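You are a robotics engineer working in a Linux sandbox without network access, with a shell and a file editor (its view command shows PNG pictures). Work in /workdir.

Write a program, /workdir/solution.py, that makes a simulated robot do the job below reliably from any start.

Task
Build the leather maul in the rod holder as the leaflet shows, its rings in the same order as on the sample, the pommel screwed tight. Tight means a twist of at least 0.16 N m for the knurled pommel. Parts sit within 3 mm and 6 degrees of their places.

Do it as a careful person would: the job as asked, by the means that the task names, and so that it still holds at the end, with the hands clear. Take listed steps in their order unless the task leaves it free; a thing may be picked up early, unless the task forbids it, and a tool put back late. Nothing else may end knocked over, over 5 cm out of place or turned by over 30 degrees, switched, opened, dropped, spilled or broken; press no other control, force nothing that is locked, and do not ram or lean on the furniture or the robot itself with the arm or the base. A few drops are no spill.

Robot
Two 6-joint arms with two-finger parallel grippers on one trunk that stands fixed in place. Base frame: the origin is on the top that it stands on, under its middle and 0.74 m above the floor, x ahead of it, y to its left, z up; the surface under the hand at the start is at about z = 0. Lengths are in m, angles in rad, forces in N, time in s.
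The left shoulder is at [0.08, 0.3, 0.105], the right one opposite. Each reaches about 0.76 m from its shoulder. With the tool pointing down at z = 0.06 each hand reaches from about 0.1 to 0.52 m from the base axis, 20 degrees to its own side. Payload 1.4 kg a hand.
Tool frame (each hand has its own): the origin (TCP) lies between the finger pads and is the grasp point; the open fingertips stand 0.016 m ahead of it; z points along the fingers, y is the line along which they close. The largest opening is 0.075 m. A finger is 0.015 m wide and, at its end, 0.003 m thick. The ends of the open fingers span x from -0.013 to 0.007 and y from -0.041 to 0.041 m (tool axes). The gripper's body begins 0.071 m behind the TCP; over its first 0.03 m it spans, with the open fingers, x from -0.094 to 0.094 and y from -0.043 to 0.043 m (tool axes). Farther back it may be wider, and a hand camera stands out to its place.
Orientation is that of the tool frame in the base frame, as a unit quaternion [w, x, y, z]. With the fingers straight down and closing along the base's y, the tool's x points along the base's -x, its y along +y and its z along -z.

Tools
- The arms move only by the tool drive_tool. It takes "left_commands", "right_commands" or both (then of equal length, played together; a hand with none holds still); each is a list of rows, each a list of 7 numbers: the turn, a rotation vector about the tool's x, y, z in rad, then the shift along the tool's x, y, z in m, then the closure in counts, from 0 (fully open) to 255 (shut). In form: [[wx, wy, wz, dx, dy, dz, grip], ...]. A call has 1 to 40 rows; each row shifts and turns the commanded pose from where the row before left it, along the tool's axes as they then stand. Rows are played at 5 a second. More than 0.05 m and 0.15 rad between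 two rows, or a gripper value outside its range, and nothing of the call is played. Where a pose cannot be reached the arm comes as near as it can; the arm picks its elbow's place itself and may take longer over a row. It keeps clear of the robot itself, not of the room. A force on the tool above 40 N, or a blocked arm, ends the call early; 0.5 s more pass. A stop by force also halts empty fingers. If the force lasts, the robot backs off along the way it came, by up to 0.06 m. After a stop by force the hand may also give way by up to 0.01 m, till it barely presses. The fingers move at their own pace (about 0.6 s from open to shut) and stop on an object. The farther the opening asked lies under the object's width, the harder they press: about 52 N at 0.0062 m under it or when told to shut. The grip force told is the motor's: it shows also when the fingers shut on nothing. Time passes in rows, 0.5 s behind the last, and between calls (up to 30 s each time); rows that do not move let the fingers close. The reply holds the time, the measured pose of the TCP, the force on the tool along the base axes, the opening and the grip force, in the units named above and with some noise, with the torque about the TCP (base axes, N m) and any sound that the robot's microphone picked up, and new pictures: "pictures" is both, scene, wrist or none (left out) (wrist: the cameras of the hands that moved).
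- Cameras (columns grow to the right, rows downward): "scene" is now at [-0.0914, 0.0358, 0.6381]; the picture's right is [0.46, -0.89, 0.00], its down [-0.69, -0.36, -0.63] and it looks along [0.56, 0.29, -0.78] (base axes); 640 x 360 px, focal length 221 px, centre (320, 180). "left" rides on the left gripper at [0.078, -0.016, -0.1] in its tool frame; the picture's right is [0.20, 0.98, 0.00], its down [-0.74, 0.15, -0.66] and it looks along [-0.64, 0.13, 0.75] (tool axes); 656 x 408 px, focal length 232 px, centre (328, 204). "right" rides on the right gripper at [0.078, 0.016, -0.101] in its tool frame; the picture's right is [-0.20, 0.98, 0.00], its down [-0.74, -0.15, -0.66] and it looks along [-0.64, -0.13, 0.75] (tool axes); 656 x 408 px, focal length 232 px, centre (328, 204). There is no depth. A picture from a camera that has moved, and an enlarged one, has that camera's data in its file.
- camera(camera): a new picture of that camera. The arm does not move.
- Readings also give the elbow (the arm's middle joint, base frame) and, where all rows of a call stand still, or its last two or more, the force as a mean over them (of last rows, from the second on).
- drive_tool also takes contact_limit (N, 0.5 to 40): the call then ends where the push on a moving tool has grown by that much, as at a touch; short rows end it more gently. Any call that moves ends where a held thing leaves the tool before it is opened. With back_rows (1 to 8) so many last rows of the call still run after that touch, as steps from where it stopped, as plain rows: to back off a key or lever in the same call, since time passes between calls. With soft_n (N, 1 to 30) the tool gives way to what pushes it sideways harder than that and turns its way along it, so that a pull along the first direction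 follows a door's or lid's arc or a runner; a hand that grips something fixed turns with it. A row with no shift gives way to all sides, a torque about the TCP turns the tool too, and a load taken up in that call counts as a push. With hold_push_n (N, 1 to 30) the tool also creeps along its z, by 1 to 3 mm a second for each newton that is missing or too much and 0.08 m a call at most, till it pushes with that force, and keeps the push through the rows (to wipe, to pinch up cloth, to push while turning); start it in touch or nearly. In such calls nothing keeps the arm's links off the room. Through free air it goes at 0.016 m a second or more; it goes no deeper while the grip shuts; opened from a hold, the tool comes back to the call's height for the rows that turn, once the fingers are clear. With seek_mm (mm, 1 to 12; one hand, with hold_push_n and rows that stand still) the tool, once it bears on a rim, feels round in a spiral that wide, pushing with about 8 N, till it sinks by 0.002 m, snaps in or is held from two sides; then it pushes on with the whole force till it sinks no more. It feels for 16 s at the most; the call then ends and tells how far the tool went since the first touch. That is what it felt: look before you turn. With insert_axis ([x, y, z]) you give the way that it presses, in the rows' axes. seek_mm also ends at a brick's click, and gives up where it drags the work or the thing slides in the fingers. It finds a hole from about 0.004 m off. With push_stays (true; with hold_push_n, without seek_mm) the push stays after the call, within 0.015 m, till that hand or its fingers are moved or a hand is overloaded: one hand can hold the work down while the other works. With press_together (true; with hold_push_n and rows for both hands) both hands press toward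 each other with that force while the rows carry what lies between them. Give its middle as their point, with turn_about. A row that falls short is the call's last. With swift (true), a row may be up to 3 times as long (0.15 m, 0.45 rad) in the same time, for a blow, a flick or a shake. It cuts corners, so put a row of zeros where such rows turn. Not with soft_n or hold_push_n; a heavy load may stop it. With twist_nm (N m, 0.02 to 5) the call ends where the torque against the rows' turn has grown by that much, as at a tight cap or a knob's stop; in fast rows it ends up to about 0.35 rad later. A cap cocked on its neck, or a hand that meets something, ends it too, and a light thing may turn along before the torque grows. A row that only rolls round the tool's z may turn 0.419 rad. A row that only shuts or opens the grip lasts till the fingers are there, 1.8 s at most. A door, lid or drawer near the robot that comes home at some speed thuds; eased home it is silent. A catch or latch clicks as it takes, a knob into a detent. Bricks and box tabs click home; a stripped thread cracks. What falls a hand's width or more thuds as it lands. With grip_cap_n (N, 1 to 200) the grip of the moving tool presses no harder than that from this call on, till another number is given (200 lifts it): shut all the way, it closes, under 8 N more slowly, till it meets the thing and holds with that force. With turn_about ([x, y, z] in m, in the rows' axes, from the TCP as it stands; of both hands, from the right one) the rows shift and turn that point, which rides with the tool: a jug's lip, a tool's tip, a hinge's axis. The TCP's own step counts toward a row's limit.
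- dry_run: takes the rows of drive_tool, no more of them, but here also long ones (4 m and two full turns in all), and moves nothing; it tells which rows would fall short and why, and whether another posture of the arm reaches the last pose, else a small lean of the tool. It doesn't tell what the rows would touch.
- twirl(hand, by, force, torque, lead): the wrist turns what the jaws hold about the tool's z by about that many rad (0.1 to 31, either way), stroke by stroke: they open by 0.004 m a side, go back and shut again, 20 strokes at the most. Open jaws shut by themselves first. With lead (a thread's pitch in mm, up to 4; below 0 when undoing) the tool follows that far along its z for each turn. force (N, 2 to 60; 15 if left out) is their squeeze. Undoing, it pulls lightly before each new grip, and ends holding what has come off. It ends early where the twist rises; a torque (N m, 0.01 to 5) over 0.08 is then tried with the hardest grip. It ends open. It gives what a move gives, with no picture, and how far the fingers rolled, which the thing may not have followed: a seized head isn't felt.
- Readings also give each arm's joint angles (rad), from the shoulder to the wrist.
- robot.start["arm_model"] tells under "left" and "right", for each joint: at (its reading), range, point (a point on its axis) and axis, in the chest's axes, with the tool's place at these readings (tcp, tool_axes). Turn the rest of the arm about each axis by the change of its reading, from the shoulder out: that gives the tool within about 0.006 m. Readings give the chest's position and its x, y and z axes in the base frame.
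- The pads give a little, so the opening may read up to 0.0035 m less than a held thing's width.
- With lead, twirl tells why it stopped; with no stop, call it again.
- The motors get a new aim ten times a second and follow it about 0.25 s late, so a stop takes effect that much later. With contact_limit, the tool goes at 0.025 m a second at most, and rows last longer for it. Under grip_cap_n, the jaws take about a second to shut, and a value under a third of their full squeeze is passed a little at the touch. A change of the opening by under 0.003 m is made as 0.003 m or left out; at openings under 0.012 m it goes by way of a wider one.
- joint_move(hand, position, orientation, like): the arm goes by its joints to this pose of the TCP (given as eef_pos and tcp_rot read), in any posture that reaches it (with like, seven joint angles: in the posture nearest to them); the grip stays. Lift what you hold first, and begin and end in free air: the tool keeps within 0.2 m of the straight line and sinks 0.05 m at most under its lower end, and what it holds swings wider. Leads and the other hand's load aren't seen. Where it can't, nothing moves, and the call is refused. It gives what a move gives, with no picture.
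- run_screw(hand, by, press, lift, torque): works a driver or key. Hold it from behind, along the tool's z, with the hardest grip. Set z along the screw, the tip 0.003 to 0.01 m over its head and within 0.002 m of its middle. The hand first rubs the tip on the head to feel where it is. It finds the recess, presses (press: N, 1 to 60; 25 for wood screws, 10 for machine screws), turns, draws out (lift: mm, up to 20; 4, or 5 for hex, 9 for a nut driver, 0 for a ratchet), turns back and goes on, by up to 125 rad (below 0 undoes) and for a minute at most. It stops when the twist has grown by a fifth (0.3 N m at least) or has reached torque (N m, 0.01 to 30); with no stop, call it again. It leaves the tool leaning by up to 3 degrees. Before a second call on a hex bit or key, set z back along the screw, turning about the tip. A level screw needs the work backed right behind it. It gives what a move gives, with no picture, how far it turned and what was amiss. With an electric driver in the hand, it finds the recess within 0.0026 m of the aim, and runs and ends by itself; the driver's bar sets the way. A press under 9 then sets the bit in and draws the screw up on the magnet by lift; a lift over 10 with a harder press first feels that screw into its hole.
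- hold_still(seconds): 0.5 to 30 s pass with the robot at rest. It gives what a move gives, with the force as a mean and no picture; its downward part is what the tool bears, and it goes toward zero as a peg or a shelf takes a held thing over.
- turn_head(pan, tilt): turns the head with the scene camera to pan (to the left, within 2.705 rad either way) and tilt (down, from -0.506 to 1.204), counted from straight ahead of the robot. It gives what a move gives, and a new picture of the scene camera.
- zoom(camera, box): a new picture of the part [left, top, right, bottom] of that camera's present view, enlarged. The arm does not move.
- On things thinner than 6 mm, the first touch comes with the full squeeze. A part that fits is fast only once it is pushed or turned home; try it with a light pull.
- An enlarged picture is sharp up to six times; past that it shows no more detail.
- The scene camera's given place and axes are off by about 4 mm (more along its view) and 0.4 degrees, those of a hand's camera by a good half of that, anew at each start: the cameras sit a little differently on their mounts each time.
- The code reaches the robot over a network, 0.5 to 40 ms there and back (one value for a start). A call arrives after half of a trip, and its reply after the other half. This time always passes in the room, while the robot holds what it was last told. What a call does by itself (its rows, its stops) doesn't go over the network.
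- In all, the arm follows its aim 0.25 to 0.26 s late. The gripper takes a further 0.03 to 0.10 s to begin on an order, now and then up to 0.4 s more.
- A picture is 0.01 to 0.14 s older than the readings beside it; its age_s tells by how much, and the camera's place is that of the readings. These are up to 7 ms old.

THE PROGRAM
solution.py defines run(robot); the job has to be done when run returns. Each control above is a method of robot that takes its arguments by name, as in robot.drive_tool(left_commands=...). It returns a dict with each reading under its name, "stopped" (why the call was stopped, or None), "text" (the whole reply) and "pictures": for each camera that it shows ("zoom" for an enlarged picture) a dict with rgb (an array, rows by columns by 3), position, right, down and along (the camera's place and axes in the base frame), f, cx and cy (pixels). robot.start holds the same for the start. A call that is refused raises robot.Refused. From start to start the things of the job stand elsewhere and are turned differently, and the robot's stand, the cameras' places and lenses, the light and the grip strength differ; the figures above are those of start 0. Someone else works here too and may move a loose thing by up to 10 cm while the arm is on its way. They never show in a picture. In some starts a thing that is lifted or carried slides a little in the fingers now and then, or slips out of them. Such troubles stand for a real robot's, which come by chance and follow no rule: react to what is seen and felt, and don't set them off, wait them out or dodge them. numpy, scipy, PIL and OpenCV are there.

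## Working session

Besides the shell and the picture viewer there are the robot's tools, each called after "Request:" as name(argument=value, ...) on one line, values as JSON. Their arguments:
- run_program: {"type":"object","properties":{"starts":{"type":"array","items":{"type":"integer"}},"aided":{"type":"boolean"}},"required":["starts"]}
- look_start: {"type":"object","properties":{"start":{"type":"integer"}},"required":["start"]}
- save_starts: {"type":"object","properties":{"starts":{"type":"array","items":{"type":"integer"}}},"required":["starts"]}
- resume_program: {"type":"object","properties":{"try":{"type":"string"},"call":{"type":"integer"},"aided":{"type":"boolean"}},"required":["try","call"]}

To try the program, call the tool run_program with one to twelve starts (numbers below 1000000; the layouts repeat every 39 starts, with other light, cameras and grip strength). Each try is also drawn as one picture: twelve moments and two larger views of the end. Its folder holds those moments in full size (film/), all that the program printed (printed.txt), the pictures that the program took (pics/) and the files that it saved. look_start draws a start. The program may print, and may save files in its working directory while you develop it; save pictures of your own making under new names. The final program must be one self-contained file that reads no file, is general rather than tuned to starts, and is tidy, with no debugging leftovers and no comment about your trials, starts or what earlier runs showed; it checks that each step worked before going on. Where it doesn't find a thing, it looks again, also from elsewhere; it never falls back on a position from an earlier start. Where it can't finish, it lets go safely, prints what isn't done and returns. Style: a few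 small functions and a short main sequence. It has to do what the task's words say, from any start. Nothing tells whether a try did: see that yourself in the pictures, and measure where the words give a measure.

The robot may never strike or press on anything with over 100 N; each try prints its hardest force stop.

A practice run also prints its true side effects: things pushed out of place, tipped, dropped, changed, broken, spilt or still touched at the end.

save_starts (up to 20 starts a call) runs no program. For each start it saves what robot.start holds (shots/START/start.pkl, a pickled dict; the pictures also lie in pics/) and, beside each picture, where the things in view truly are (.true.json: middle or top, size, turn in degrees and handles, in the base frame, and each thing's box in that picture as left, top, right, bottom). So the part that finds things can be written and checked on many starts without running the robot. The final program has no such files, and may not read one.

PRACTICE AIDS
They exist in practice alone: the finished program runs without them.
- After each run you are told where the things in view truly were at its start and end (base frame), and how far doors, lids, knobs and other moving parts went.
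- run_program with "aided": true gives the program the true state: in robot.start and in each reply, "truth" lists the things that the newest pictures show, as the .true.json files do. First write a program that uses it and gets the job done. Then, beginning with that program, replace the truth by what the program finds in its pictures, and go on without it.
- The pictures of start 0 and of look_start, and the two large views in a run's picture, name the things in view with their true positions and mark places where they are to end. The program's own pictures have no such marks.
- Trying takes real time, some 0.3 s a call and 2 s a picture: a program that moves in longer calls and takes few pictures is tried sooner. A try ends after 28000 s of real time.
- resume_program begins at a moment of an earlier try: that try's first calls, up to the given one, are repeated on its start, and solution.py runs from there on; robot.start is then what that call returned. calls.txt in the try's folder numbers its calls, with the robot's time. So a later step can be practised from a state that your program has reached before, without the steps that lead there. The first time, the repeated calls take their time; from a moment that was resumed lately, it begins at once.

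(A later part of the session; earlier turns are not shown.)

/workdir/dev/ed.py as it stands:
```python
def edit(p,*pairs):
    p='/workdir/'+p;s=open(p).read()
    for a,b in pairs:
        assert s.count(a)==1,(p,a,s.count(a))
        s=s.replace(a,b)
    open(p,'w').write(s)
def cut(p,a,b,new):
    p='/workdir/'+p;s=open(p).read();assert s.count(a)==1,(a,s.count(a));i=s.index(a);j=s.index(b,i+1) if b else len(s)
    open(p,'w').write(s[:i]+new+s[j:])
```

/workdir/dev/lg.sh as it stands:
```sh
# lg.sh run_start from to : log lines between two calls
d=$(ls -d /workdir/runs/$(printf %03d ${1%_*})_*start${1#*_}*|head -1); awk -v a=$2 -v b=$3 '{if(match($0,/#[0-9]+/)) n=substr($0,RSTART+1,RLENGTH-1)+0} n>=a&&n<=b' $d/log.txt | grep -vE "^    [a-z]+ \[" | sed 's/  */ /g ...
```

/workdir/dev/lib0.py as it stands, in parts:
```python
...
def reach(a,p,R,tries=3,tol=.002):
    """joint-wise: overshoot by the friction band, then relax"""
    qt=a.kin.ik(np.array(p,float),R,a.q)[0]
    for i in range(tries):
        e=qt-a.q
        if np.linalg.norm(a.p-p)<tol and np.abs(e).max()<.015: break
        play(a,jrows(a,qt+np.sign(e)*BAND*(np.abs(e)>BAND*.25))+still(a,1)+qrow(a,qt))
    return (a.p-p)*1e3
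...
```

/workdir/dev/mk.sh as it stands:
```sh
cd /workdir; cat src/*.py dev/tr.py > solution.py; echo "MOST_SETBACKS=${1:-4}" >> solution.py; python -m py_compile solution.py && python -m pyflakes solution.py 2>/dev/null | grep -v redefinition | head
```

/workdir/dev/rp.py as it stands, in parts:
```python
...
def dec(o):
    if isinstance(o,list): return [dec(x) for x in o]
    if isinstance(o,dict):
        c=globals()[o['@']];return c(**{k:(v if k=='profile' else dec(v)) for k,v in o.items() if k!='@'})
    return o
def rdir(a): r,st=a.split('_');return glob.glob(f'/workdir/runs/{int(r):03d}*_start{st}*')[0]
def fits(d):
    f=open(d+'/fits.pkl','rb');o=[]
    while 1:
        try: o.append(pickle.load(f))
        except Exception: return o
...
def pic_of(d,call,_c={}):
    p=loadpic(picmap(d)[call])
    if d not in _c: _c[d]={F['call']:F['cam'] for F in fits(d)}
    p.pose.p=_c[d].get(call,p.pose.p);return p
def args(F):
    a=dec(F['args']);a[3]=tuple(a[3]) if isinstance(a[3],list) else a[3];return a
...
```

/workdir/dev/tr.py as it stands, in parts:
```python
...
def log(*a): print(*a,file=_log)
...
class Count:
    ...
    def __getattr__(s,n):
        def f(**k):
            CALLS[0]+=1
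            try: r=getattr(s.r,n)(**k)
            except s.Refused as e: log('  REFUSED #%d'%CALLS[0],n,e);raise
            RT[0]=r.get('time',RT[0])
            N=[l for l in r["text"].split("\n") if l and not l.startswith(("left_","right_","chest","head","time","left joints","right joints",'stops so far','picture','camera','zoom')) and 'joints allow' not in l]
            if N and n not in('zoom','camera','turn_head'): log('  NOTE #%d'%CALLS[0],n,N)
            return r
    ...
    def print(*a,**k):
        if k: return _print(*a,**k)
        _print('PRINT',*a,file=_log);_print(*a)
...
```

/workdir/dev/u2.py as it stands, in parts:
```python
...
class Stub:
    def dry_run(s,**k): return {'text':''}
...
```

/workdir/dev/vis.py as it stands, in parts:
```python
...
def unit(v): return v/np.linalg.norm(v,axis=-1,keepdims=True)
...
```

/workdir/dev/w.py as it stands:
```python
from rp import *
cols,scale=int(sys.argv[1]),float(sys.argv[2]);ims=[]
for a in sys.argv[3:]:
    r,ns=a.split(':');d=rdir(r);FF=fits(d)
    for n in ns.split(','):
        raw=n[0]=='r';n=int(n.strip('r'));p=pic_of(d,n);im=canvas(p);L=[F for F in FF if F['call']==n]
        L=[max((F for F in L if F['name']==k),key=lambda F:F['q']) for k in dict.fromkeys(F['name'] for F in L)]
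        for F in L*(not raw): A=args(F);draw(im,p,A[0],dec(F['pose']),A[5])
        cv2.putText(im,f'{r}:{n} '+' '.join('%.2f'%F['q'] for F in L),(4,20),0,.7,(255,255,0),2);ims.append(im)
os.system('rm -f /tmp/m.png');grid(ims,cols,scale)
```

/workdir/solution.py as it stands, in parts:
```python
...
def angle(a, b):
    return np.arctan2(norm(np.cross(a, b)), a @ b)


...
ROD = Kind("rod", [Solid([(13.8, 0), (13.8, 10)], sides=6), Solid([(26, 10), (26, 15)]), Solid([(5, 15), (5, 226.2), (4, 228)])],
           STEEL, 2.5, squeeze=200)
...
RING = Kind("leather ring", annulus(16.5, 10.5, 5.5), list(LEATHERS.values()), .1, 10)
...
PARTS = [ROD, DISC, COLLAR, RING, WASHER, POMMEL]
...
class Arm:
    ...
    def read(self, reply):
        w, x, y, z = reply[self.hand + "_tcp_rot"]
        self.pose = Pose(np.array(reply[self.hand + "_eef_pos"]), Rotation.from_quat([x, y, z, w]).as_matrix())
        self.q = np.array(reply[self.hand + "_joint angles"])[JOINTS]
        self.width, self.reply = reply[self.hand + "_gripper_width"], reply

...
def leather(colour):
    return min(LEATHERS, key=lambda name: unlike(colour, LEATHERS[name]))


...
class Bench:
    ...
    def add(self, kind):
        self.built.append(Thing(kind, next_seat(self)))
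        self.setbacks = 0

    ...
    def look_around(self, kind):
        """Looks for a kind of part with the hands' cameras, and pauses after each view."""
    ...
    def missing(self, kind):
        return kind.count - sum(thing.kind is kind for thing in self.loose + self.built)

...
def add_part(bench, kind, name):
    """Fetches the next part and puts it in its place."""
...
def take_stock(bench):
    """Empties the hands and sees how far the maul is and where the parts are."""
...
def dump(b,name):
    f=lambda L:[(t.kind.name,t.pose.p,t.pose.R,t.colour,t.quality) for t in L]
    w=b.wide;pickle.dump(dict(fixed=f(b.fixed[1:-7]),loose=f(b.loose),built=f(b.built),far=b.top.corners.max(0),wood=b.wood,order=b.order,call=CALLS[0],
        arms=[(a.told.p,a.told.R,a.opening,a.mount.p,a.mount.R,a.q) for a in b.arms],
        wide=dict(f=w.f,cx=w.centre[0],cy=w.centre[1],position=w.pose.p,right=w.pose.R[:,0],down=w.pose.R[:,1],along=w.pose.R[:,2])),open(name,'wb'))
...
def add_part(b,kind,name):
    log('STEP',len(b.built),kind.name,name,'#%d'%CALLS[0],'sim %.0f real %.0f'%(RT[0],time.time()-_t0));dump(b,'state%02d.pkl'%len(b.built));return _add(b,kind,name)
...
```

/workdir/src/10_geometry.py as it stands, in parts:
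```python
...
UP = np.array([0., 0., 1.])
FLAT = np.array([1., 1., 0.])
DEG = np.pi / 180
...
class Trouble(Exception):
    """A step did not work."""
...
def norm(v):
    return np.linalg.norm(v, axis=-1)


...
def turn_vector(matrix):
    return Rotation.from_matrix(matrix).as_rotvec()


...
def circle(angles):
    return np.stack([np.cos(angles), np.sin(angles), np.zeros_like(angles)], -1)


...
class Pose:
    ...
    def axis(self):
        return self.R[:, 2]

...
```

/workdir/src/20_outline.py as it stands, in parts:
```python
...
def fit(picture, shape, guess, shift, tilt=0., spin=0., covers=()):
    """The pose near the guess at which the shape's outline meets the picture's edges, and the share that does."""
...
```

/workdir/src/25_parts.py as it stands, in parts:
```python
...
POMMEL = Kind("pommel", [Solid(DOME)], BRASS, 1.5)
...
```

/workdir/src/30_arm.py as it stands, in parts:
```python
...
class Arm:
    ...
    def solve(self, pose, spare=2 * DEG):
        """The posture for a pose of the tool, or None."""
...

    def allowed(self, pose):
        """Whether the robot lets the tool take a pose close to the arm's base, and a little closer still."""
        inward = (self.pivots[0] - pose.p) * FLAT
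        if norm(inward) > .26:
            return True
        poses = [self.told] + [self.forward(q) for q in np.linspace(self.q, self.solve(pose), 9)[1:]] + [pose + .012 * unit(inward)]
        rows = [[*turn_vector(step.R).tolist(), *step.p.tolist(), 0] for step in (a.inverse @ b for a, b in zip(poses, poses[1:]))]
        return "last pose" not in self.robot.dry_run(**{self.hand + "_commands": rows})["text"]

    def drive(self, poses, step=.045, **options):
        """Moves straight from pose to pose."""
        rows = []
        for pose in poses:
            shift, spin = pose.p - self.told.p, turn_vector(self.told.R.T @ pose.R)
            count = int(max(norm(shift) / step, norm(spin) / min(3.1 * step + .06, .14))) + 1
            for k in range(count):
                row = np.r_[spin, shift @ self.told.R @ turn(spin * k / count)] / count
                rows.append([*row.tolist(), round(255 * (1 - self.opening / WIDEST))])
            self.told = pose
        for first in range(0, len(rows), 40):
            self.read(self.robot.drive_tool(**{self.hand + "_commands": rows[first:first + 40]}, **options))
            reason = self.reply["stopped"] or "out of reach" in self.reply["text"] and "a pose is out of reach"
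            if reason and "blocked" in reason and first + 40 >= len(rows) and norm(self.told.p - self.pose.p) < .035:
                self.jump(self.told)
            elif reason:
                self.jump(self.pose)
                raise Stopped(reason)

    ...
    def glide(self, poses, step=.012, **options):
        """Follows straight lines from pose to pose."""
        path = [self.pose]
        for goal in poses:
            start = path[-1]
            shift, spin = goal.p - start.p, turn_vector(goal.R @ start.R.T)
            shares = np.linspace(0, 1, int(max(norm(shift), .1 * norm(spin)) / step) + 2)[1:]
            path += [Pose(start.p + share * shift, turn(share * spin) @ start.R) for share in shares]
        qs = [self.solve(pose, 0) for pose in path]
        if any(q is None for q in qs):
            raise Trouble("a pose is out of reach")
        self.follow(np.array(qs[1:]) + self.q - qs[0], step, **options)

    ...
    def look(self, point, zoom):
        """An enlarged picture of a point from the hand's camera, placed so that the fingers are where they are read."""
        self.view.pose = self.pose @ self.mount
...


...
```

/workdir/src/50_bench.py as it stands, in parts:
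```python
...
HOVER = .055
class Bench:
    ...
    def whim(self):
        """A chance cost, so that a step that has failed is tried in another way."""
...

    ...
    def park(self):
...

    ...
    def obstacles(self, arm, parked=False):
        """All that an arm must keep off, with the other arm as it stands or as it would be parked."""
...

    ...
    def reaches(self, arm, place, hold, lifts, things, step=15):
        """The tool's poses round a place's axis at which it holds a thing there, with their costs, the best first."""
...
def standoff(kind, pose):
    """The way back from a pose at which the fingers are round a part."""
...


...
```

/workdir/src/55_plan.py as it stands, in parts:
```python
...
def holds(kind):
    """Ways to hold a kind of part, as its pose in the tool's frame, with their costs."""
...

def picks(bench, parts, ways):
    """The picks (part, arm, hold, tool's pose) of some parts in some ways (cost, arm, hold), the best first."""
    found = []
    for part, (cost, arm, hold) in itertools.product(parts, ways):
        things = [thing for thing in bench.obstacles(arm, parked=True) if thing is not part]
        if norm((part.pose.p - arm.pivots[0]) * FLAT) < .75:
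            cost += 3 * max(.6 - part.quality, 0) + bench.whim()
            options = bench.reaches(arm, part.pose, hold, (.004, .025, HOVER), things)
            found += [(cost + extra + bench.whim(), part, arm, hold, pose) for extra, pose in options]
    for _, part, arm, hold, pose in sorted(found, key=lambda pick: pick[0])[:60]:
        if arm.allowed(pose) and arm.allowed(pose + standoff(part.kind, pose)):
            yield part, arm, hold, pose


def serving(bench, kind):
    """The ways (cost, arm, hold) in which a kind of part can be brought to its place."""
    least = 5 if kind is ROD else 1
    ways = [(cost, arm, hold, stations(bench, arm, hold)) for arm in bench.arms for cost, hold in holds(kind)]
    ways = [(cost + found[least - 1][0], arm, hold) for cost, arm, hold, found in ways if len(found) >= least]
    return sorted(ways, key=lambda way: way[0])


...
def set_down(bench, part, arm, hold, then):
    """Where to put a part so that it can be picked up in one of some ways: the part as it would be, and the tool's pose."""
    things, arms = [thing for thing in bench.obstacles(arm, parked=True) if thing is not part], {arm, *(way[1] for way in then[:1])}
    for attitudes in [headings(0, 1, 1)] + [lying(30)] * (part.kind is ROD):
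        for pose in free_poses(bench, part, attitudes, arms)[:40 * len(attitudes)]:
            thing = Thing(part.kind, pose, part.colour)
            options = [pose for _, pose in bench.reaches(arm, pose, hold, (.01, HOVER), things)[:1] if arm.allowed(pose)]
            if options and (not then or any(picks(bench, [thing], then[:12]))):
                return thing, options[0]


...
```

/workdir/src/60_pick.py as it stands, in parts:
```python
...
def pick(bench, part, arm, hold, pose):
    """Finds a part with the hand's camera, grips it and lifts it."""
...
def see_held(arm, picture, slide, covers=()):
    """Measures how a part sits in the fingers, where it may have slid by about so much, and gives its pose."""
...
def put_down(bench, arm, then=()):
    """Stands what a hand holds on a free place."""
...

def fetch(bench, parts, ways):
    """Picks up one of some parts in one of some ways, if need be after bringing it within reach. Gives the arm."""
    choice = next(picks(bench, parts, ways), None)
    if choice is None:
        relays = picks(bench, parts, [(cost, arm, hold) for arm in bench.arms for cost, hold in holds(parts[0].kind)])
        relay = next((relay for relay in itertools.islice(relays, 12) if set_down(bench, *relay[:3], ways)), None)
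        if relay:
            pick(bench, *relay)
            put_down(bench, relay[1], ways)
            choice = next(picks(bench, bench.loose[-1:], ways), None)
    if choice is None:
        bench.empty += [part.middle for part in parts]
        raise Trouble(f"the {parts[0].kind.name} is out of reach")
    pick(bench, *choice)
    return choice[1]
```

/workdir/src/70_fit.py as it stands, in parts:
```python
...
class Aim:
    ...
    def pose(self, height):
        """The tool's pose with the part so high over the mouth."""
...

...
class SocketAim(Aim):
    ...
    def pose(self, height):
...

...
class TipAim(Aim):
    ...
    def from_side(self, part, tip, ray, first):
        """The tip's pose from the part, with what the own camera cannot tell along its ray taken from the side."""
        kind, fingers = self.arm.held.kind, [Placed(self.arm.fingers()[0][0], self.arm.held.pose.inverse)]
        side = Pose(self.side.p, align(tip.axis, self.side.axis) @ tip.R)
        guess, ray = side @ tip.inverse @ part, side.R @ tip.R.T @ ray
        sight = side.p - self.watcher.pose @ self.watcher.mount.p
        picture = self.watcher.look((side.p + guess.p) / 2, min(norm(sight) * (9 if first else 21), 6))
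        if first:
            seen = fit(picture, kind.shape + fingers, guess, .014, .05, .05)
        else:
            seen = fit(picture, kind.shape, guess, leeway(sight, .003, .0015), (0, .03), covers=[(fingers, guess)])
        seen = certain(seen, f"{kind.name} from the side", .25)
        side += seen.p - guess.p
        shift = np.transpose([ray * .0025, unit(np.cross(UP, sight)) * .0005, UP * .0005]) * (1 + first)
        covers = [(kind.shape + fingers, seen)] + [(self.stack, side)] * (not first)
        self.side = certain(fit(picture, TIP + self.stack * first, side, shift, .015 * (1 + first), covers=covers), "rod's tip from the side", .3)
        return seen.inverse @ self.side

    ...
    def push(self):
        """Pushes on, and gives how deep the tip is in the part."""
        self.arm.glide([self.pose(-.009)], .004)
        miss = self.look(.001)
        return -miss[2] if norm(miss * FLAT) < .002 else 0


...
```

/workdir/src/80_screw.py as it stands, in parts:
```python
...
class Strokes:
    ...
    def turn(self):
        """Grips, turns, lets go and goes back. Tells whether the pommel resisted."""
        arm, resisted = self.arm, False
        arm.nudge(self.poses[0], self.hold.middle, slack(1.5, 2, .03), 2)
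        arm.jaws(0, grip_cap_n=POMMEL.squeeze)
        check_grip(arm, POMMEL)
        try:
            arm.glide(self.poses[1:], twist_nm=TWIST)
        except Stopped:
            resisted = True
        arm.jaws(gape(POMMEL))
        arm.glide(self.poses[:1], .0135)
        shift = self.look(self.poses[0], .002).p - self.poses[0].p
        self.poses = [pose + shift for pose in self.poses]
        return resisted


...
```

```bash
cd /workdir; sh dev/lg.sh 38_157 990 1028 130 | grep -vE "dry_run|see_held|from_side pommel"; echo ======; sh dev/lg.sh 38_169 830 900 130 | grep -vE "dry_run|fit #"
```

```text
 nudge #994 [-0.26 -0.33 -0.42]
 fit #995 r look tip q0.70 d [0.02 0.16 0.78] tilt 0.0
 fit #996 l from_side tip q0.59 d [0.33 0.15 -0.22] tilt 0.2
 look #996 miss [-0.35 -0. 2.86] held [3.87 -0.69 21.08]
 nudge #997 [0.98 0.02 -0.4]
 glide #998 [1.07 0.47 -2.87] [-0.7 -1.6 -2.0] [-0.09 0.1 0.02]
 fit #999 r look tip q0.00 d [0. 0. 0.] tilt 0.0
TROUBLE #999 the rod's tip cannot be made out
 glide #1000 [-0.84 0.39 2.9] [-0.8 -1.7 -6.8] [0.05 -0.04 0.02]
 travel #1001 right [309.3 -145.3 296.] [2.16 -1.81 2.92]
 travel #1002 left [299.5 58.9 314.1] [0.68 0.31 5.88]
 fit #1003 r look tip q0.73 d [0.3 -5.83 0.58] tilt 0.3
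 fit #1004 l from_side tip q0.63 d [1.21 0.05 -2.37] tilt 0.8
 look #1004 miss [8.81 3.22 39.07] held [2.99 -0.52 21.85]
 glide #1005 [0.36 2.13 1.12] [-0.7 -0.6 -1.3] [-0.04 0.0 -0.08]
 fit #1006 r look tip q0.51 d [-2.16 2.3 3.59] tilt 0.8
 fit #1007 l from_side tip q0.67 d [0.54 0.1 -0.41] tilt 0.2
 look #1007 miss [-4.75 -0.98 7.98] held [3.58 -0.29 20.94]
 nudge #1010 [-0.27 0.11 0.68]
 fit #1011 r look tip q0.66 d [0.11 -0.4 0.01] tilt 0.0
 fit #1012 l from_side tip q0.60 d [0.31 0.07 0.6] tilt 0.1
 look #1012 miss [0.3 0.06 1.88] held [3.43 -0.25 20.85]
 nudge #1013 [0.27 -0.5 0.87]
 glide #1014 [-0.8 -0.35 -2.82] [0.4 0.6 0.2] [-0.11 0.1 -0.01]
 fit #1015 r look tip q0.00 d [0. 0. 0.] tilt 0.0
TROUBLE #1015 the rod's tip cannot be made out
PRINT Setback: the rod's tip cannot be made out.
 glide #1016 [8.38 3.38 16.97] [-3.8 -2.3 -13.6] [0.01 -0.02 -0.04]
 travel #1018 right [318.2 -521.8 67.2] [10.41 -9.74 8.21]
TROUBLE #1019 the pommel in the fingers cannot be made out
 glide #1020 [7.32 -4.83 1.41] [-0.5 1.1 -0.4] [0.12 0.12 0.04]
 nudge #1022 [2.3 -2.6 -0.19]
 press #1024 [327. -528.8 31.4]
 jaws #1025 0.0616
 glide #1026 [-1. 0. 1.5] [1.6 -0.7 -0.8] [-0.03 0.02 -0.04]
 travel #1027 left [313.8 255.6 586.5] [3.85 1.04 -1.24]
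 travel #1028 right [311.7 -258.3 589.9] [6.06 1.57 -4.61]
PRINT Not done: 18 of 19 parts are in place and the pommel is not tight.
END #1028 sim 1238 real 2202
======
 look #830 miss [-1.41 -6.77 41.17] held [9.91 0.72 21.81]
 glide #831 [-0.08 -0.63 -0.3] [1.2 -1.0 1.7] [0.03 0.04 0.02]
 look #833 miss [-1.06 2.32 9.46] held [10.24 0.83 20.6]
 nudge #837 [0.23 -0. -0.08]
 look #839 miss [-0.28 -0.54 2.85] held [10.22 0.7 20.71]
 nudge #840 [-1.2 0.71 -0.47]
 glide #841 [-0.33 -0.26 -3.12] [-0.7 -0.5 0.3] [0.1 -0.03 0.0]
TROUBLE #842 the rod's tip cannot be made out
 glide #843 [-0.19 0.48 3.73] [0.3 -0.1 -2.6] [-0.01 0.03 0.01]
 travel #844 left [314.8 162.8 304.4] [0.41 -2.19 2.92]
 travel #845 right [354.2 -131.1 321.7] [-1.5 4.54 -1.72]
 look #847 miss [0.62 5.44 41.45] held [9.22 0.65 22.05]
 glide #848 [1.24 -0.07 1.45] [-0.9 1.5 -3.7] [-0.05 0.0 -0.03]
 look #850 miss [0.03 -2.31 8.35] held [9.51 0.5 21.55]
 nudge #853 [-0.1 -0.2 0.33]
 look #855 miss [0.44 -1.2 1.56] held [9.47 0.46 21.87]
 nudge #857 [-0.18 -0.05 0.72]
 look #859 miss [0.21 0.2 1.19] held [9.46 0.72 21.86]
 nudge #860 [-0.23 0.08 -3.16]
 glide #861 [-1.87 1.14 -8.8] [-1.4 0.4 3.7] [0.05 0.03 0.04]
 look #863 miss [0.13 0.13 0.13] held [9.63 0.55 21.97]
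 push #863 -0.0001324042766793765
 glide #864 [0.1 0.2 3.07] [0.5 -0.4 -3.0] [0.01 0.02 -0.02]
 look #866 miss [2.04 0.59 4.95] held [9.39 0.45 21.98]
 nudge #869 [0.19 -0.11 0.64]
 look #871 miss [-0.38 -0.67 1.9] held [9.57 0.61 21.66]
 nudge #872 [0.27 -0.08 0.98]
 look #874 miss [-0.41 0.02 2.3] held [9.64 0.63 21.65]
 nudge #875 [-0.19 0.22 -3.19]
 glide #876 [-1.62 0.24 -9.11] [-1.0 0.6 0.6] [0.01 -0.01 -0.05]
 look #878 miss [1.68 2.06 0.45] held [9.6 0.29 21.62]
 push #878 0
 glide #879 [0.4 0. 2.8] [0.3 0.7 -2.1] [0.0 0.03 0.0]
 look #881 miss [1.72 2.08 5.74] held [9.27 0.57 21.66]
 nudge #884 [-0.38 0.04 0.53]
 look #886 miss [0.11 -1.67 2.29] held [9.33 0.66 21.55]
 nudge #887 [0.36 -0.17 0.7]
 look #889 miss [-0.19 0.5 2.24] held [9.17 0.62 22.1]
 nudge #890 [-0.51 0.85 -3.23]
 glide #891 [-1.49 0.74 -3.4] [0.1 -0.3 -1.9] [0.06 -0.05 0.02]
TROUBLE #892 the rod's tip cannot be made out
PRINT Setback: the rod's tip cannot be made out.
TROUBLE #892 a pose is out of reach
PRINT Setback: a pose is out of reach.
 NOTE #894 drive_tool ['heard: thud' 'stopped in row 8 (left hand): the held thing left the tool; the commanded pose is now the me
TROUBLE #895 stopped in row 8 (left hand): the held thing left the tool; the commanded pose is now the measured one
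PRINT Setback: stopped in row 8 (left hand): the held thing left the tool; the commanded pose is now the measured one.
TROUBLE #896 the pommel is not in the fingers
 travel #897 left [297.9 571.6 84.8] [-0.4 -5. -6.26]
TROUBLE #898 the pommel is not in the fingers
 glide #899 [-2.79 -3.81 -5.66] [1.7 1.5 1.4] [-0.05 0.03 -0.02]
 nudge #900 [-0.37 1.74 -1.55]
```

```bash
cd /workdir/dev; python w.py 3 .66 38_169:858,862,877,859,863,878,r888,r889,r892
```

```text
(no output)
```

View /tmp/m.png

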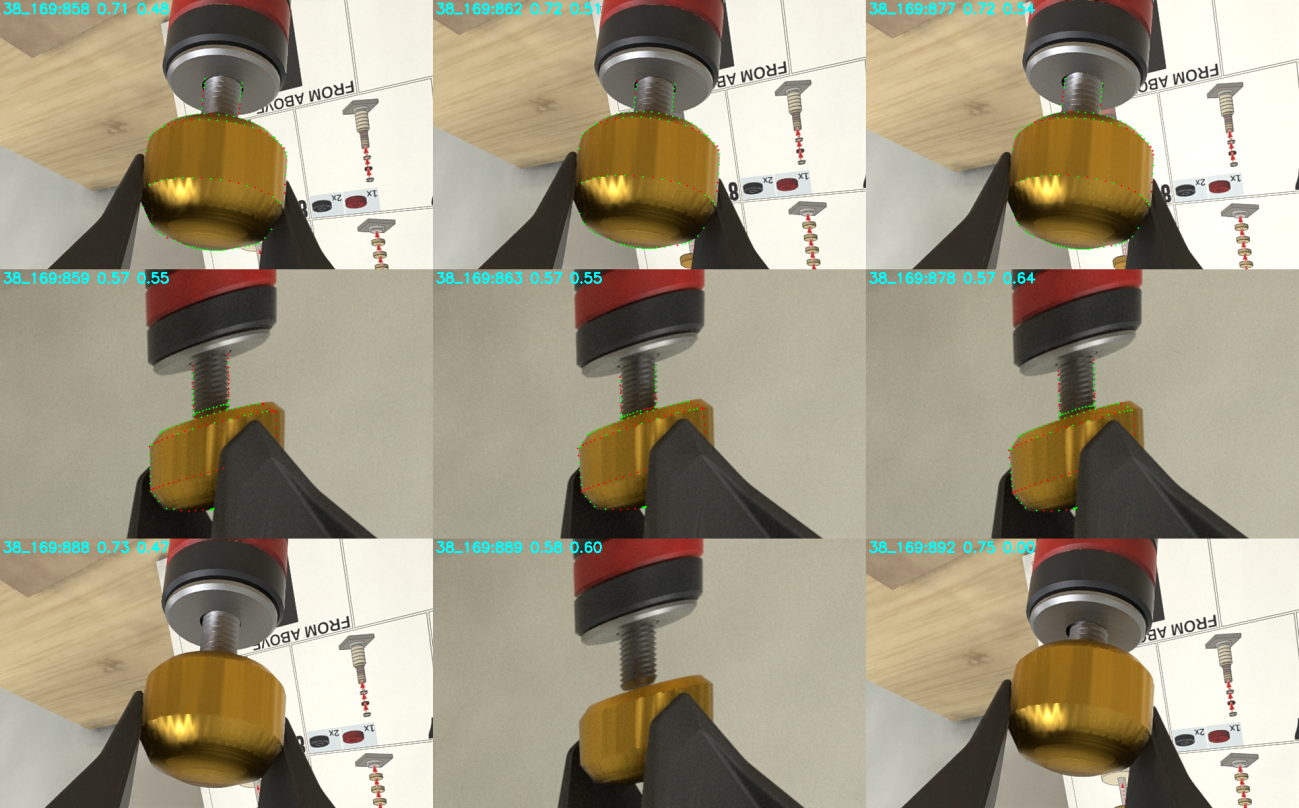

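```bash
cd /workdir; sh dev/lg.sh 38_168 595 632 150 | grep -vE "dry_run.*every" | cut -c1-230; echo =====; sh dev/lg.sh 38_157 620 668 230 | grep -E "PICK|NOTE|TROUBLE|travel" | grep -v "every row"
```

```text
 nudge #596 [-0.25 -0.03 -0.37]
 fit #597 l see_held ring q0.81 d [0.09 -0.02 0.22] tilt 0.1
 fit #597 l look tip q0.80 d [0.78 0.25 -0.8] tilt 0.3
 fit #598 r from_side ring q0.52 d [0.62 -0.37 -0.62] tilt 0.0
 fit #598 r from_side tip q0.62 d [-0.7 0.35 0.57] tilt 0.2
 look #598 miss [0.58 0.03 3.83] held [0.96 0.28 20.71]
 nudge #599 [0.84 0.23 3.9]
 glide #600 [0.54 0.33 -0.65] [0.1 0.4 1.1] [0.0 0.0 -0.06]
 fit #601 l see_held ring q0.78 d [0.25 -0.15 -0.] tilt 0.4
 fit #601 l look tip q0.87 d [0.59 -0.54 -0.89] tilt 0.3
 fit #602 r from_side ring q0.58 d [-0.87 -2.78 -0.32] tilt 0.4
 fit #602 r from_side tip q0.67 d [-0.1 0.05 0.37] tilt 0.3
 look #602 miss [-0.27 -0.62 -7.77] held [0.74 0.28 20.9]
 push #602 0.007765287468266879
 glide #603 [0.83 -0.42 -1.74] [0.5 0.5 0.5] [0.02 0.07 -0.07]
 jaws #604 0.0589
 glide #605 [-2.43 0.01 2.3] [-1.5 1.1 -3.3] [0.0 -0.03 0.03]
 fit #606 s landed ring q0.79 d [-0.05 0.13 -1.32] tilt 0.0
 landed #606 True
STEP 16 leather ring black #606 sim 729 real 972
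 PICK left [179.13 -269.5 -0.] lean 40 heading -120 [3.47 0. 17.29]
 travel #607 right [316.3 -256.4 583.2] [1.23 -0.37 2.07]
 travel #608 left [180.7 -263.1 71.4] [2.67 0.93 -0.94]
 fit #609 l locate ring q0.81 d [2.4 -5.38 6.96] tilt 1.6
 glide #610 [3.28 -0.57 0.54] [0.0 -2.6 0.4] [0.04 0.07 0.0]
 fit #611 l locate ring q0.72 d [-1.19 -0.36 0.44] tilt 0.1
 NOTE #612 drive_tool ['left hand out of reach approached as far as the arm can: row 3 (row 3: the arm would meet the other arm; short by 0.006 m and 
TROUBLE #613 a pose is out of reach
PRINT Setback: a pose is out of reach.
 glide #614 [0.38 3.13 -11.16] [-4.5 13.5 -4.1] [-0.06 0.02 -0.06]
 travel #615 left [314.4 258.8 587.9] [3.17 -2.2 -2.58]
 fit #616 s landed ring q0.80 d [-0.06 0.15 -11.81] tilt 0.0
 landed #616 False
 survey #625 ['black' 'red' 'black' 'brown' 'tan' 'tan' 'brown' 'black' 'red' 'black'] 
STEP 16 leather ring black #625 sim 752 real 1001
 PICK left [179.13 -269.51 -0.] lean 40 heading -120 [3.47 0. 17.29]
 travel #626 left [181. -262.1 71.7] [2.37 -0.09 -1.24]
 fit #627 l locate ring q0.81 d [2.34 -5.45 6.59] tilt 1.6
 glide #628 [1.71 -0.06 -4.13] [0.8 -0.3 0.1] [0.03 0.08 -0.03]
 fit #629 l locate ring q0.72 d [-1.14 -0.2 0.69] tilt 0.1
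 NOTE #630 drive_tool ['left hand out of reach approached as far as the arm can: row 3 (row 3: the arm would meet the other arm; short by 0.004 m and 
TROUBLE #631 a pose is out of reach
PRINT Setback: a pose is out of reach.
 glide #632 [0.41 1.34 -8.93] [-5.4 13.0 -3.5] [-0.06 0.03 -0.01]
=====
 NOTE #633 dry_run ["right hand would fall short: row 9 (row 9: the arm would meet the robot's body; short by 0.011 m and 0.0 rad; no clear posture reaches the last pose from here; it does with the tool turned by [-0.209 0.087 0.1
 NOTE #634 dry_run ["right hand would fall short: row 8 9 (row 8: the arm would meet the robot's body; short by 0.012 m and 0.035 rad; no clear posture reaches the last pose from here; it does with the tool turned by [-0.175 0.436
 PICK right [155.16 -196.58 -0.] lean 40 heading 120 [3.47 0. 17.29]
 travel #637 right [160.1 -206.4 68.9] [-0.74 2.49 1.58]
 NOTE #639 drive_tool ["right hand out of reach approached as far as the arm can: row 1 (row 1: the arm would meet the robot's body; short by 0.007 m and 0.035 rad)"]
TROUBLE #640 a pose is out of reach
 travel #642 left [311.7 260. 587.1] [5.95 -3.36 -1.84]
 travel #643 right [316.1 -255.9 585.8] [1.66 -0.83 -0.51]
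 NOTE #654 dry_run ["right hand would fall short: row 8 9 (row 8: the arm would meet the robot's body; short by 0.018 m and 0.087 rad; no clear posture reaches the last pose from here; it does with the tool turned by [-0.175 0.436
 NOTE #656 dry_run ["right hand would fall short: row 9 (row 9: the arm would meet the robot's body; short by 0.012 m and 0.0 rad; no clear posture reaches the last pose from here; it does with the tool turned by [-0.209 0.07 0.12
 NOTE #658 dry_run ["right hand would fall short: row 9 (row 9: the arm would meet the robot's body; short by 0.009 m and 0.0 rad; no clear posture reaches the last pose from here; it does with the tool turned by [-0.209 0.087 0.1
 NOTE #659 dry_run ["right hand would fall short: row 9 (row 9: the arm would meet the robot's body; short by 0.012 m and 0.0 rad; no clear posture reaches the last pose from here; it does with the tool turned by [-0.14 0.192 -0.1
 NOTE #661 dry_run ["right hand would fall short: row 9 (row 9: the arm would meet the robot's body; short by 0.01 m and 0.0 rad; no clear posture reaches the last pose from here; it does with the tool turned by [-0.209 0.087 0.12
 PICK right [155.14 -196.58 -0.] lean 40 heading 120 [3.47 0. 17.29]
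 travel #664 right [158. -206.5 68.4] [1.35 2.59 2.08]
 NOTE #666 drive_tool ["right hand out of reach approached as far as the arm can: row 1 (row 1: the arm would meet the robot's body; short by 0.008 m and 0.035 rad)"]
TROUBLE #667 a pose is out of reach
```

```bash
cd /workdir/dev; python w.py 3 .66 38_163:157,158,166,205,206,773 38_168:214,215 38_163:772; sh lg.sh 38_163 156 166 | grep fit; sh lg.sh 38_163 204 206 | grep fit;  sh lg.sh 38_163 772 773 | grep fit; sh lg.sh 38_168 211 215 | grep fit
```

```text
 fit #157 l see_held disc q0.71 d [0.11 -0.03 0.4] tilt 0.2
 fit #157 l look tip q0.62 d [1.72 -6.36 -2.61] tilt 0.8
 fit #158 r from_side disc q0.20 d [-0.13 0.99 0.91] tilt 1.5
 fit #162 l see_held disc q0.73 d [-0.34 -0.16 0.12] tilt 0.2
 fit #162 l look tip q0.72 d [6.26 -14.05 -2.87] tilt 2.8
 fit #163 r from_side disc q0.48 d [25.1 -20.23 4.92] tilt 1.1
 fit #163 r from_side tip q0.35 d [-4.56 2.44 3.74] tilt 0.9
 fit #165 l see_held disc q0.75 d [0.35 0.35 0.03] tilt 0.0
 fit #165 l look tip q0.77 d [-1.15 0.93 -3.27] tilt 1.3
 fit #166 r from_side disc q0.28 d [1.22 3.48 -0.08] tilt 0.6
 fit #166 r from_side tip q0.30 d [-1.18 0.52 0.89] tilt 0.5
 fit #205 l see_held disc q0.78 d [-0.05 -0.34 -0.36] tilt 0.0
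 fit #205 l look tip q0.68 d [1.62 3.39 3.58] tilt 2.1
 fit #206 r from_side disc q0.45 d [2.77 0.6 2.77] tilt 0.4
 fit #206 r from_side tip q0.29 d [-2.07 0.86 0.44] tilt 1.2
 fit #772 l see_held pommel q0.60 d [2.81 -0.59 -0.2] tilt 3.4
 fit #772 l look tip q0.69 d [3.55 -4.09 -0.12] tilt 1.1
 fit #773 r from_side pommel q0.50 d [10.17 28.57 0.75] tilt 3.5
 fit #773 r from_side tip q0.29 d [0.69 -0.4 0.82] tilt 2.9
 fit #211 l see_held disc q0.76 d [-1.72 0.68 0.98] tilt 0.7
 fit #211 l look tip q0.73 d [3.29 1.45 -1.35] tilt 1.8
 fit #212 r from_side disc q0.67 d [4.23 -0.99 -0.96] tilt 1.8
 fit #212 r from_side tip q0.56 d [-3.88 1.61 1.51] tilt 0.6
 fit #214 l see_held disc q0.80 d [0.22 0.13 -0.17] tilt 0.2
 fit #214 l look tip q0.79 d [1.93 -3. 1.72] tilt 0.3
 fit #215 r from_side disc q0.55 d [2.09 -1.67 1.77] tilt 0.2
 fit #215 r from_side tip q0.29 d [-2.04 0.95 1.37] tilt 0.8
```

View /tmp/m.png

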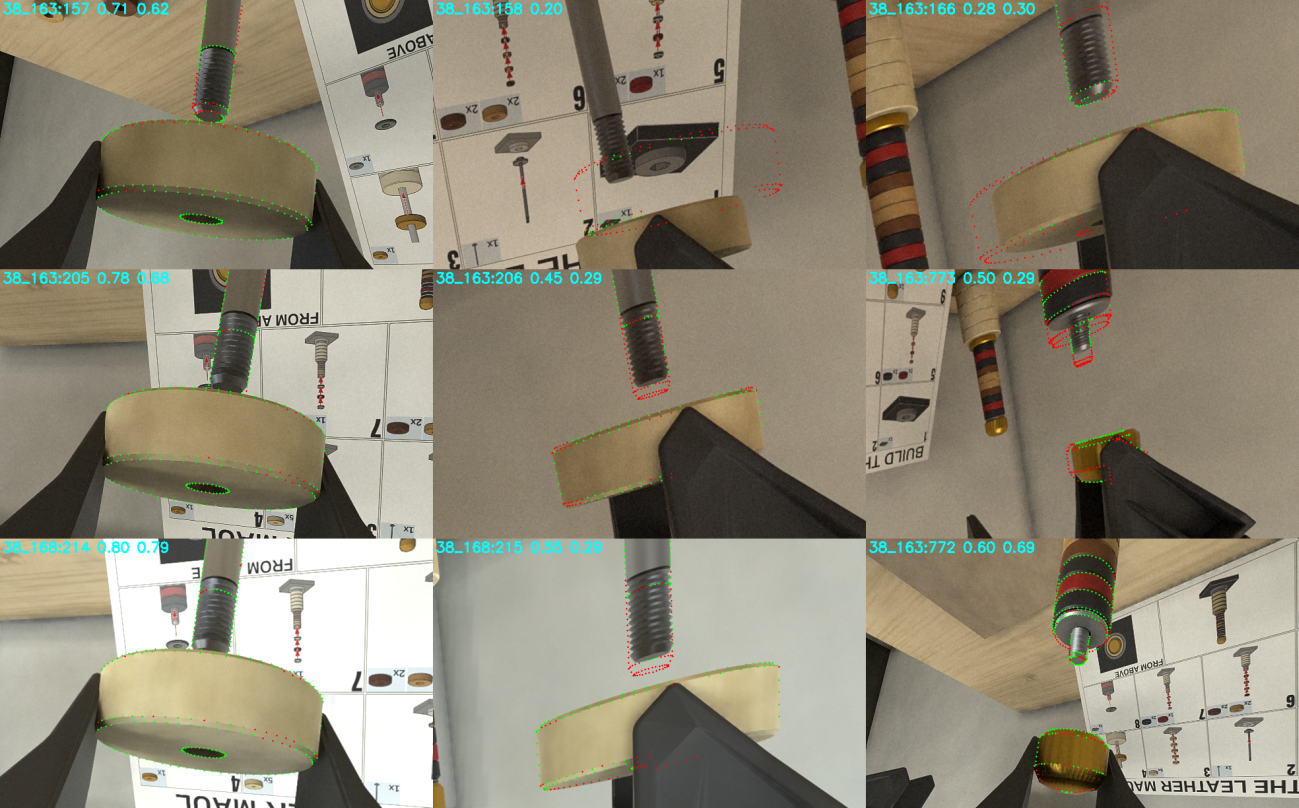

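```bash
cd /workdir/dev; cat > k5.py <<'E'
from rp import *
R=[]
for a in sys.argv[1:]:
    d=rdir(a)
    L=[F for F in fits(d) if F['who']=='from_side' and F['name']=='tip']
    for k,F in enumerate(L):
        if F['q']>.5 and k%4: continue
        p=pic_of(d,F['call']);A=args(F);o=[]
        for m in(3,5):
            B=list(A);B[2]=A[2]*[1,1,m];pose,q=fit(p,*B);o.append((q,(pose.p-dec(F['pose']).p)*1e3))
        R.append((F['q'],o[0][0],o[1][0],norm(o[0][1]*FLAT),norm(o[1][1]*FLAT)))
        if F['q']<.45 or norm(o[0][1])>1.5: print(a,F['call'],'%.2f'%F['q'],*['%.2f %s'%(q,v.round(1)) for q,v in o])
R=np.array(R);print(len(R),R.mean(0),np.percentile(R[R[:,0]>.5,3:],[50,90,100],axis=0))
E
export OMP_NUM_THREADS=1; (python k5.py 38_163 38_157 > /tmp/a.txt & python k5.py 38_168 38_169 > /tmp/b.txt; wait); cat /tmp/a.txt /tmp/b.txt | tr -s ' '
```

```text
38_163 118 0.44 0.45 [-0. -0. 0.] 0.44 [-0. -0. 0.]
38_163 155 0.42 0.42 [ 5. -7.2 1.9] 0.49 [-0.7 0.5 13.6]
38_163 163 0.35 0.38 [-0.1 0. 3.2] 0.38 [-0.1 -0. 3.2]
38_163 166 0.30 0.30 [ 0. -0. 0.] 0.30 [ 0. -0. 0.]
38_163 206 0.29 0.53 [-0.2 0.1 -3.1] 0.53 [-0.3 0.1 -3.1]
38_163 492 0.42 0.42 [-0. -0. 0.] 0.42 [-0. -0. 0.]
38_163 497 0.32 0.48 [ 0.8 -0.7 -2.9] 0.48 [ 0.7 -0.7 -2.9]
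38_163 501 0.41 0.42 [-0. 0. 0.] 0.42 [-0. 0. 0.]
38_163 555 0.40 0.40 [-0. -0. 0.] 0.40 [-0. -0. 0.]
38_163 751 0.41 0.40 [ 0. -0.1 -0. ] 0.40 [ 0. -0.1 -0. ]
38_163 773 0.29 0.47 [ 0.6 -0.8 -10.5] 0.47 [ 0.6 -0.7 -10.6]
38_163 776 0.30 0.44 [ 0.4 -0.8 -10.3] 0.44 [ 0.4 -0.8 -10.4]
38_163 779 0.41 0.42 [ 0. 0.1 -0. ] 0.42 [ 0. 0.1 -0. ]
38_163 785 0.44 0.42 [-0. 0.1 0. ] 0.45 [ 0. -0. -0.]
38_163 790 0.38 0.41 [ 0.2 -0.2 -0.7] 0.43 [ 0.2 -0.2 -0.7]
38_163 843 0.43 0.43 [-0. 0. -0.] 0.43 [-0. 0. -0.]
38_163 866 0.33 0.39 [ 0.1 -0. -1.1] 0.40 [ 0. -0. -1.1]
38_163 875 0.42 0.41 [ 0. -0. 0.] 0.41 [ 0. 0. -0.]
38_163 916 0.32 0.43 [-0.2 0.2 5.1] 0.43 [-0.2 0.2 5.1]
38_163 923 0.45 0.60 [-0.1 -0. 3. ] 0.59 [-0.1 -0.1 3. ]
38_163 927 0.33 0.35 [-0. -0.1 0.1] 0.64 [-0.2 0. 1.7]
38_163 931 0.43 0.43 [-0. 0. -0.] 0.43 [ 0. -0. -0.]
38_157 927 0.35 0.50 [0. 0. 3.7] 0.50 [0. 0. 3.7]
38_157 934 0.40 0.41 [ 0.1 -0. 0.1] 0.41 [ 0.1 -0. 0.1]
82 [0.57 0.58 0.59 0.19 0.09] [[0.01 0.01]
 [0.05 0.06]
 [0.11 0.2 ]]
38_168 215 0.29 0.57 [-0.4 0.2 -3.1] 0.58 [-0.4 0.2 -3.1]
38_169 765 0.40 0.40 [ 0. -0. 0.] 0.40 [ 0. -0. 0.]
38_169 839 0.40 0.41 [ 0.1 -0. -0. ] 0.41 [ 0.4 -0.2 0. ]
38_169 850 0.39 0.45 [-0.1 -0.1 2. ] 0.45 [-0.1 -0.1 2. ]
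38_169 855 0.42 0.34 [ 0.4 -0.4 0.2] 0.32 [ 0.3 -0.4 0.3]
38_169 871 0.32 0.48 [ 0. -0.1 0.4] 0.33 [ 0. -0.1 0.2]
55 [0.59 0.6 0.59 0.05 0.05] [[0.01 0.01]
 [0.04 0.04]
 [0.36 0.36]]
```

```bash
cd /workdir/dev; python - <<'E'
from ed import *
edit('src/70_fit.py',
("unit(np.cross(UP, sight)) * .0005, UP * .0005])","unit(np.cross(UP, sight)) * .0005, UP * .0015])"),
('''        """Pushes on, and gives how deep the tip is in the part."""
        self.arm.glide([self.pose(-.009)], .004)
        miss = self.look(.001)
        return -miss[2] if norm(miss * FLAT) < .002 else 0
''','''        """Pushes on, and gives how deep the tip is in the part. A pommel that has gone on must not be lifted again."""
        arm = self.arm
        arm.glide([self.pose(-.009)], .004)
        if arm.held.kind is not POMMEL:
            see_held(arm, arm.look(arm.pose @ arm.held.middle, 3.5), .002)
        part = self.mouth.inverse @ arm.pose @ arm.held.pose
        return -part.p[2] if arm.held.kind is POMMEL or norm(part.p * FLAT) < .004 and part.axis[2] > .97 else 0
'''))
cut('src/30_arm.py','    def allowed(self, pose):','    def drive(','''    def allowed(self, pose, way_out):
        """Whether the robot keeps enough room to its own body at a pose, all round it and on the way out."""
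        around = [Pose(pose.p + .012 * way, turn(np.cross(UP, way) * 2 * DEG) @ pose.R) for way in circle(np.arange(4) * np.pi / 2)]
        poses = [self.told, *map(self.forward, np.linspace(self.q, self.solve(pose + way_out), 9)[1:]), *around]
        rows = [[*turn_vector(step.R).tolist(), *step.p.tolist(), 0] for step in (a.inverse @ b for a, b in zip(poses, poses[1:]))]
        return "short" not in self.robot.dry_run(**{self.hand + "_commands": rows})["text"]

''')
edit('src/30_arm.py',("qs = [self.solve(pose, 0) for pose in path]","qs = [self.solve(pose, -5 * DEG) for pose in path]"))
cut('src/55_plan.py','def picks(bench','def serving(','''def cramped(bench, pose):
    return min(norm((arm.pivots[0] - pose.p) * FLAT) for arm in bench.arms) < .25


def picks(bench, parts, ways):
    """The picks (part, arm, hold, tool's pose) of some parts in some ways (cost, arm, hold), the best first."""
    found = []
    for part, (cost, arm, hold) in itertools.product(parts, ways):
        things = [thing for thing in bench.obstacles(arm, parked=True) if thing is not part]
        if norm((part.pose.p - arm.pivots[0]) * FLAT) < .75:
            cost += 3 * max(.6 - part.quality, 0) + bench.whim()
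            options = bench.reaches(arm, part.pose, hold, (.004, .025, HOVER), things)
            found += [(cost + extra + bench.whim(), part, arm, hold, pose) for extra, pose in options]
    return [pick[1:] for pick in sorted(found, key=lambda pick: pick[0])]


def allowed_picks(bench, parts, ways):
    """Those picks that the robot allows; it is asked about a few that are close to an arm's base."""
    asked = 0
    for part, arm, hold, pose in picks(bench, parts, ways):
        asked += cramped(bench, pose)
        if not cramped(bench, pose) or (asked < 20 or asked % 4 == 0) and arm.allowed(pose, standoff(part.kind, pose)):
            yield part, arm, hold, pose


''')
edit('src/55_plan.py',('''            options = [pose for _, pose in bench.reaches(arm, pose, hold, (.01, HOVER), things)[:1] if arm.allowed(pose)]
            if options and (not then or any(picks(bench, [thing], then[:12]))):
''','''            options = [pose for _, pose in bench.reaches(arm, pose, hold, (.01, HOVER), things) if not cramped(bench, pose)]
            if options and (not then or any(not cramped(bench, pick[3]) for pick in picks(bench, [thing], then[:12]))):
'''))
cut('src/60_pick.py','def fetch(',None,'''def fetch(bench, parts, ways):
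    """Picks up one of some parts in one of some ways, if need be after bringing it within reach. Gives the arm."""
    choice = next(allowed_picks(bench, parts, ways), None)
    if choice is None:
        bench.park()
        choice = next(allowed_picks(bench, parts, ways), None)
    if choice is None:
        relays = allowed_picks(bench, parts, [(cost, arm, hold) for arm in bench.arms for cost, hold in holds(parts[0].kind)])
        relay = next((relay for relay in itertools.islice(relays, 12) if set_down(bench, *relay[:3], ways)), None)
        if relay:
            pick(bench, *relay)
            put_down(bench, relay[1], ways)
            choice = next(allowed_picks(bench, bench.loose[-1:], ways), None)
    if choice is None:
        bench.empty += [part.middle for part in parts]
        raise Trouble(f"the {parts[0].kind.name} is out of reach")
    pick(bench, *choice)
    return choice[1]
''')
edit('src/80_screw.py',('''        except Stopped:
            resisted = True
''','''        except Stopped as stop:
            resisted = "torque" in str(stop)
'''))
edit('dev/tr.py',('''log('  NOTE #%d'%CALLS[0],n,N)''','''log('  NOTE #%d'%CALLS[0],n,N,*[r[h+'_torque'] for h in('left','right') if 'torque grew' in r['text']])'''))
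E
cat f1.py x3.py
```

```text
from u2 import *
import time
for n in map(int,sys.argv[1:]):
    t0=time.time();b=bench_of(n);o=[];W=set()
    for kind in PARTS:
        ways=serving(b,kind);s=kind.name[-3:]+':'
        if not ways: o.append(s+'NOSERVE');continue
        L=[p for p in b.loose if p.kind is kind]
        while L:
            O=next(picks(b,L if kind is not RING else L[:1],ways),None)
            if O:
                part,a,h,_=O;s+=a.hand[0]
                if kind is not ROD and (len(L)==1 or a.hand[0] not in s[4:-1]):
                    a.pose=min(stations(b,a,h),key=lambda t:t[0]+confusion(b,(t[1]@a.mount).p))[1]+UP*.04;a.q=a.solve(a.pose);w=b.other(a);q=watch_posture(b,w)
                    if q is None: s+='!'
                    else: e=(w.forward(q)@w.mount).p;d=tip_of(b).p-e;W.add('%s%d/%d'%(w.hand[0],round(angle(d*FLAT,a.pose.axis*FLAT)/DEG,-1),round(norm(d)*100/5)*5))
                    a.q=PARKED.copy()
            else:
                part=L[0];P=list(picks(b,[part],[(c,a,h) for a in b.arms for c,h in holds(kind)]))
                ok=any(set_down(b,part,a,h,ways) for c,a,h,p in P[:12])
                s+=P[0][1].hand[0].upper() if ok else '(%s %s %d)'%('noplace' if P else 'nopick',part.pose.p,angle(part.pose.axis,UP)/DEG)
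            b.loose.remove(part);L.remove(part)
            if kind is not POMMEL: b.built.append(Thing(kind,next_seat(b)))
        if not b.built: b.built.append(Thing(ROD,next_seat(b)))
        if any(c in s[4:] for c in 'LR(!'): o.append(s)
    b.built=b.built[:1]
    for k in[DISC]*5+[COLLAR]+[RING]*10+[WASHER,POMMEL]: b.add(k)
    a,h,P=longest_stroke(b);o.append('T%s %d@%d'%(a.hand[0],angle(P[0].axis*FLAT,P[2].axis*FLAT)/DEG+.5,angle(P[0].axis,-UP)/DEG+.5))
    print(n,*o,*sorted(W),'%.0fs'%(time.time()-t0),flush=True)
from u2 import *
import time
for n in map(int,sys.argv[1:]):
    t0=time.time();b=bench_of(n);rod=b.loose[-1];ways=serving(b,ROD);desc=lambda a,h:a.hand[0]+'%d/%d'%(angle(h.pose.inverse.axis,-UP)/DEG+.5,h.pose.inverse.p[2]*1e3)
    c=next(picks(b,[rod],ways),None)
    if c: print(n,'direct',desc(*c[1:3]));continue
    for r in itertools.islice(picks(b,[rod],[(c,a,h) for a in b.arms for c,h in holds(ROD)]),12):
        f=set_down(b,*r[:3],ways)
        if f: b.loose[-1]=f[0];c=next(picks(b,[f[0]],ways));print(n,desc(*r[1:3]),f[0].pose.p,f[0].pose.axis,desc(*c[1:3]),'%.0fs'%(time.time()-t0));break
    else: print(n,'FAIL %.0fs'%(time.time()-t0))
```

```bash
cd /workdir/dev; sed -i 's/next(picks(b,L if kind is not RING else L\[:1\],ways),None)/next(allowed_picks(b,L if kind is not RING else L[:1],ways),None)/; s/for c,a,h,p in P\[:12\])/for c,a,h,p in P[:12])/' f1.py; sed -i 's/next(picks(/next(allowed_picks(/g' x3.py
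cat > sw.py <<'E'


# ================= dev sweep: rod, hidden parts, reachability
def build(bench):
    take_stock(bench)
    if not bench.built: add_part(bench,ROD,None)
    bench.park();log('STEP hidden #%d'%CALLS[0],'sim %.0f real %.0f'%(RT[0],time.time()-_t0))
    for kind in PARTS[1:]:
        if bench.missing(kind):
            n=0
            for _ in bench.look_around(kind):
                n+=1
                if bench.missing(kind)<=0: break
            log('RESULT looked',kind.name,n,'missing',bench.missing(kind),(bench.loose[-1].pose.p*1e3).round(),bench.loose[-1].quality)
    bench.park();dump(bench,'state01.pkl');log('STEP reach #%d'%CALLS[0],'sim %.0f real %.0f'%(RT[0],time.time()-_t0));o=[]
    c=[leather(t.colour) for t in bench.loose if t.kind is RING]
    if sorted(c)!=sorted(bench.order) or bench.order[:5]!=['black','red','black','brown','tan']: o.append('COLOURS %s %s'%(sorted(c),bench.order))
    for kind in PARTS[1:]:
        ways=serving(bench,kind);s=kind.name[-3:]+':'
        for part in [p for p in bench.loose if p.kind is kind]:
            O=next(allowed_picks(bench,[part],ways),None)
            if O: s+=O[1].hand[0]
            else:
                P=list(itertools.islice(allowed_picks(bench,[part],[(c,a,h) for a in bench.arms for c,h in holds(kind)]),6))
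                ok=any(set_down(bench,*r[:3],ways) for r in P)
                s+=P[0][1].hand[0].upper() if ok else '(%s %s t%d q%.2f)'%('noplace' if P else 'nopick',(part.pose.p*1e3).round(),angle(part.pose.axis,UP)/DEG,part.quality)
            bench.loose.remove(part)
            if kind is not POMMEL: bench.add(kind)
        o.append(s)
    log('RESULT',*o)
E
cat mk.sh; cd ..; sh dev/mk.sh 3; cat dev/sw.py >> solution.py; python -c "import ast;ast.parse(open('solution.py').read())"; cat > dev/sum.sh <<'E'
# one line per run: steps, troubles
for d in /workdir/runs/$(printf %03d $1)_*; do n=${d##*start}; echo "== $n (L$((n%39))) $(tail -1 $d/log.txt | sed 's/END //')"; awk '/^STEP/{s=$2} /^TROUBLE|REFUSED/&&!/torque grew/{ $1="";printf "%s:%s |", s, substr($0,1,60)} /^RESULT/{print} /Error/{print}' $d/log.txt | sed 's/cannot be made out/?/g; s/leather //g; s/rawhide //g; s/ the / /g; s/stopped in //g; s/  */ /g'; done | grep -v '^$' | sed 's/|==/|\n==/g'
E
```

```text
cd /workdir; cat src/*.py dev/tr.py > solution.py; echo "MOST_SETBACKS=${1:-4}" >> solution.py; python -m py_compile solution.py && python -m pyflakes solution.py 2>/dev/null | grep -v redefinition | head
```

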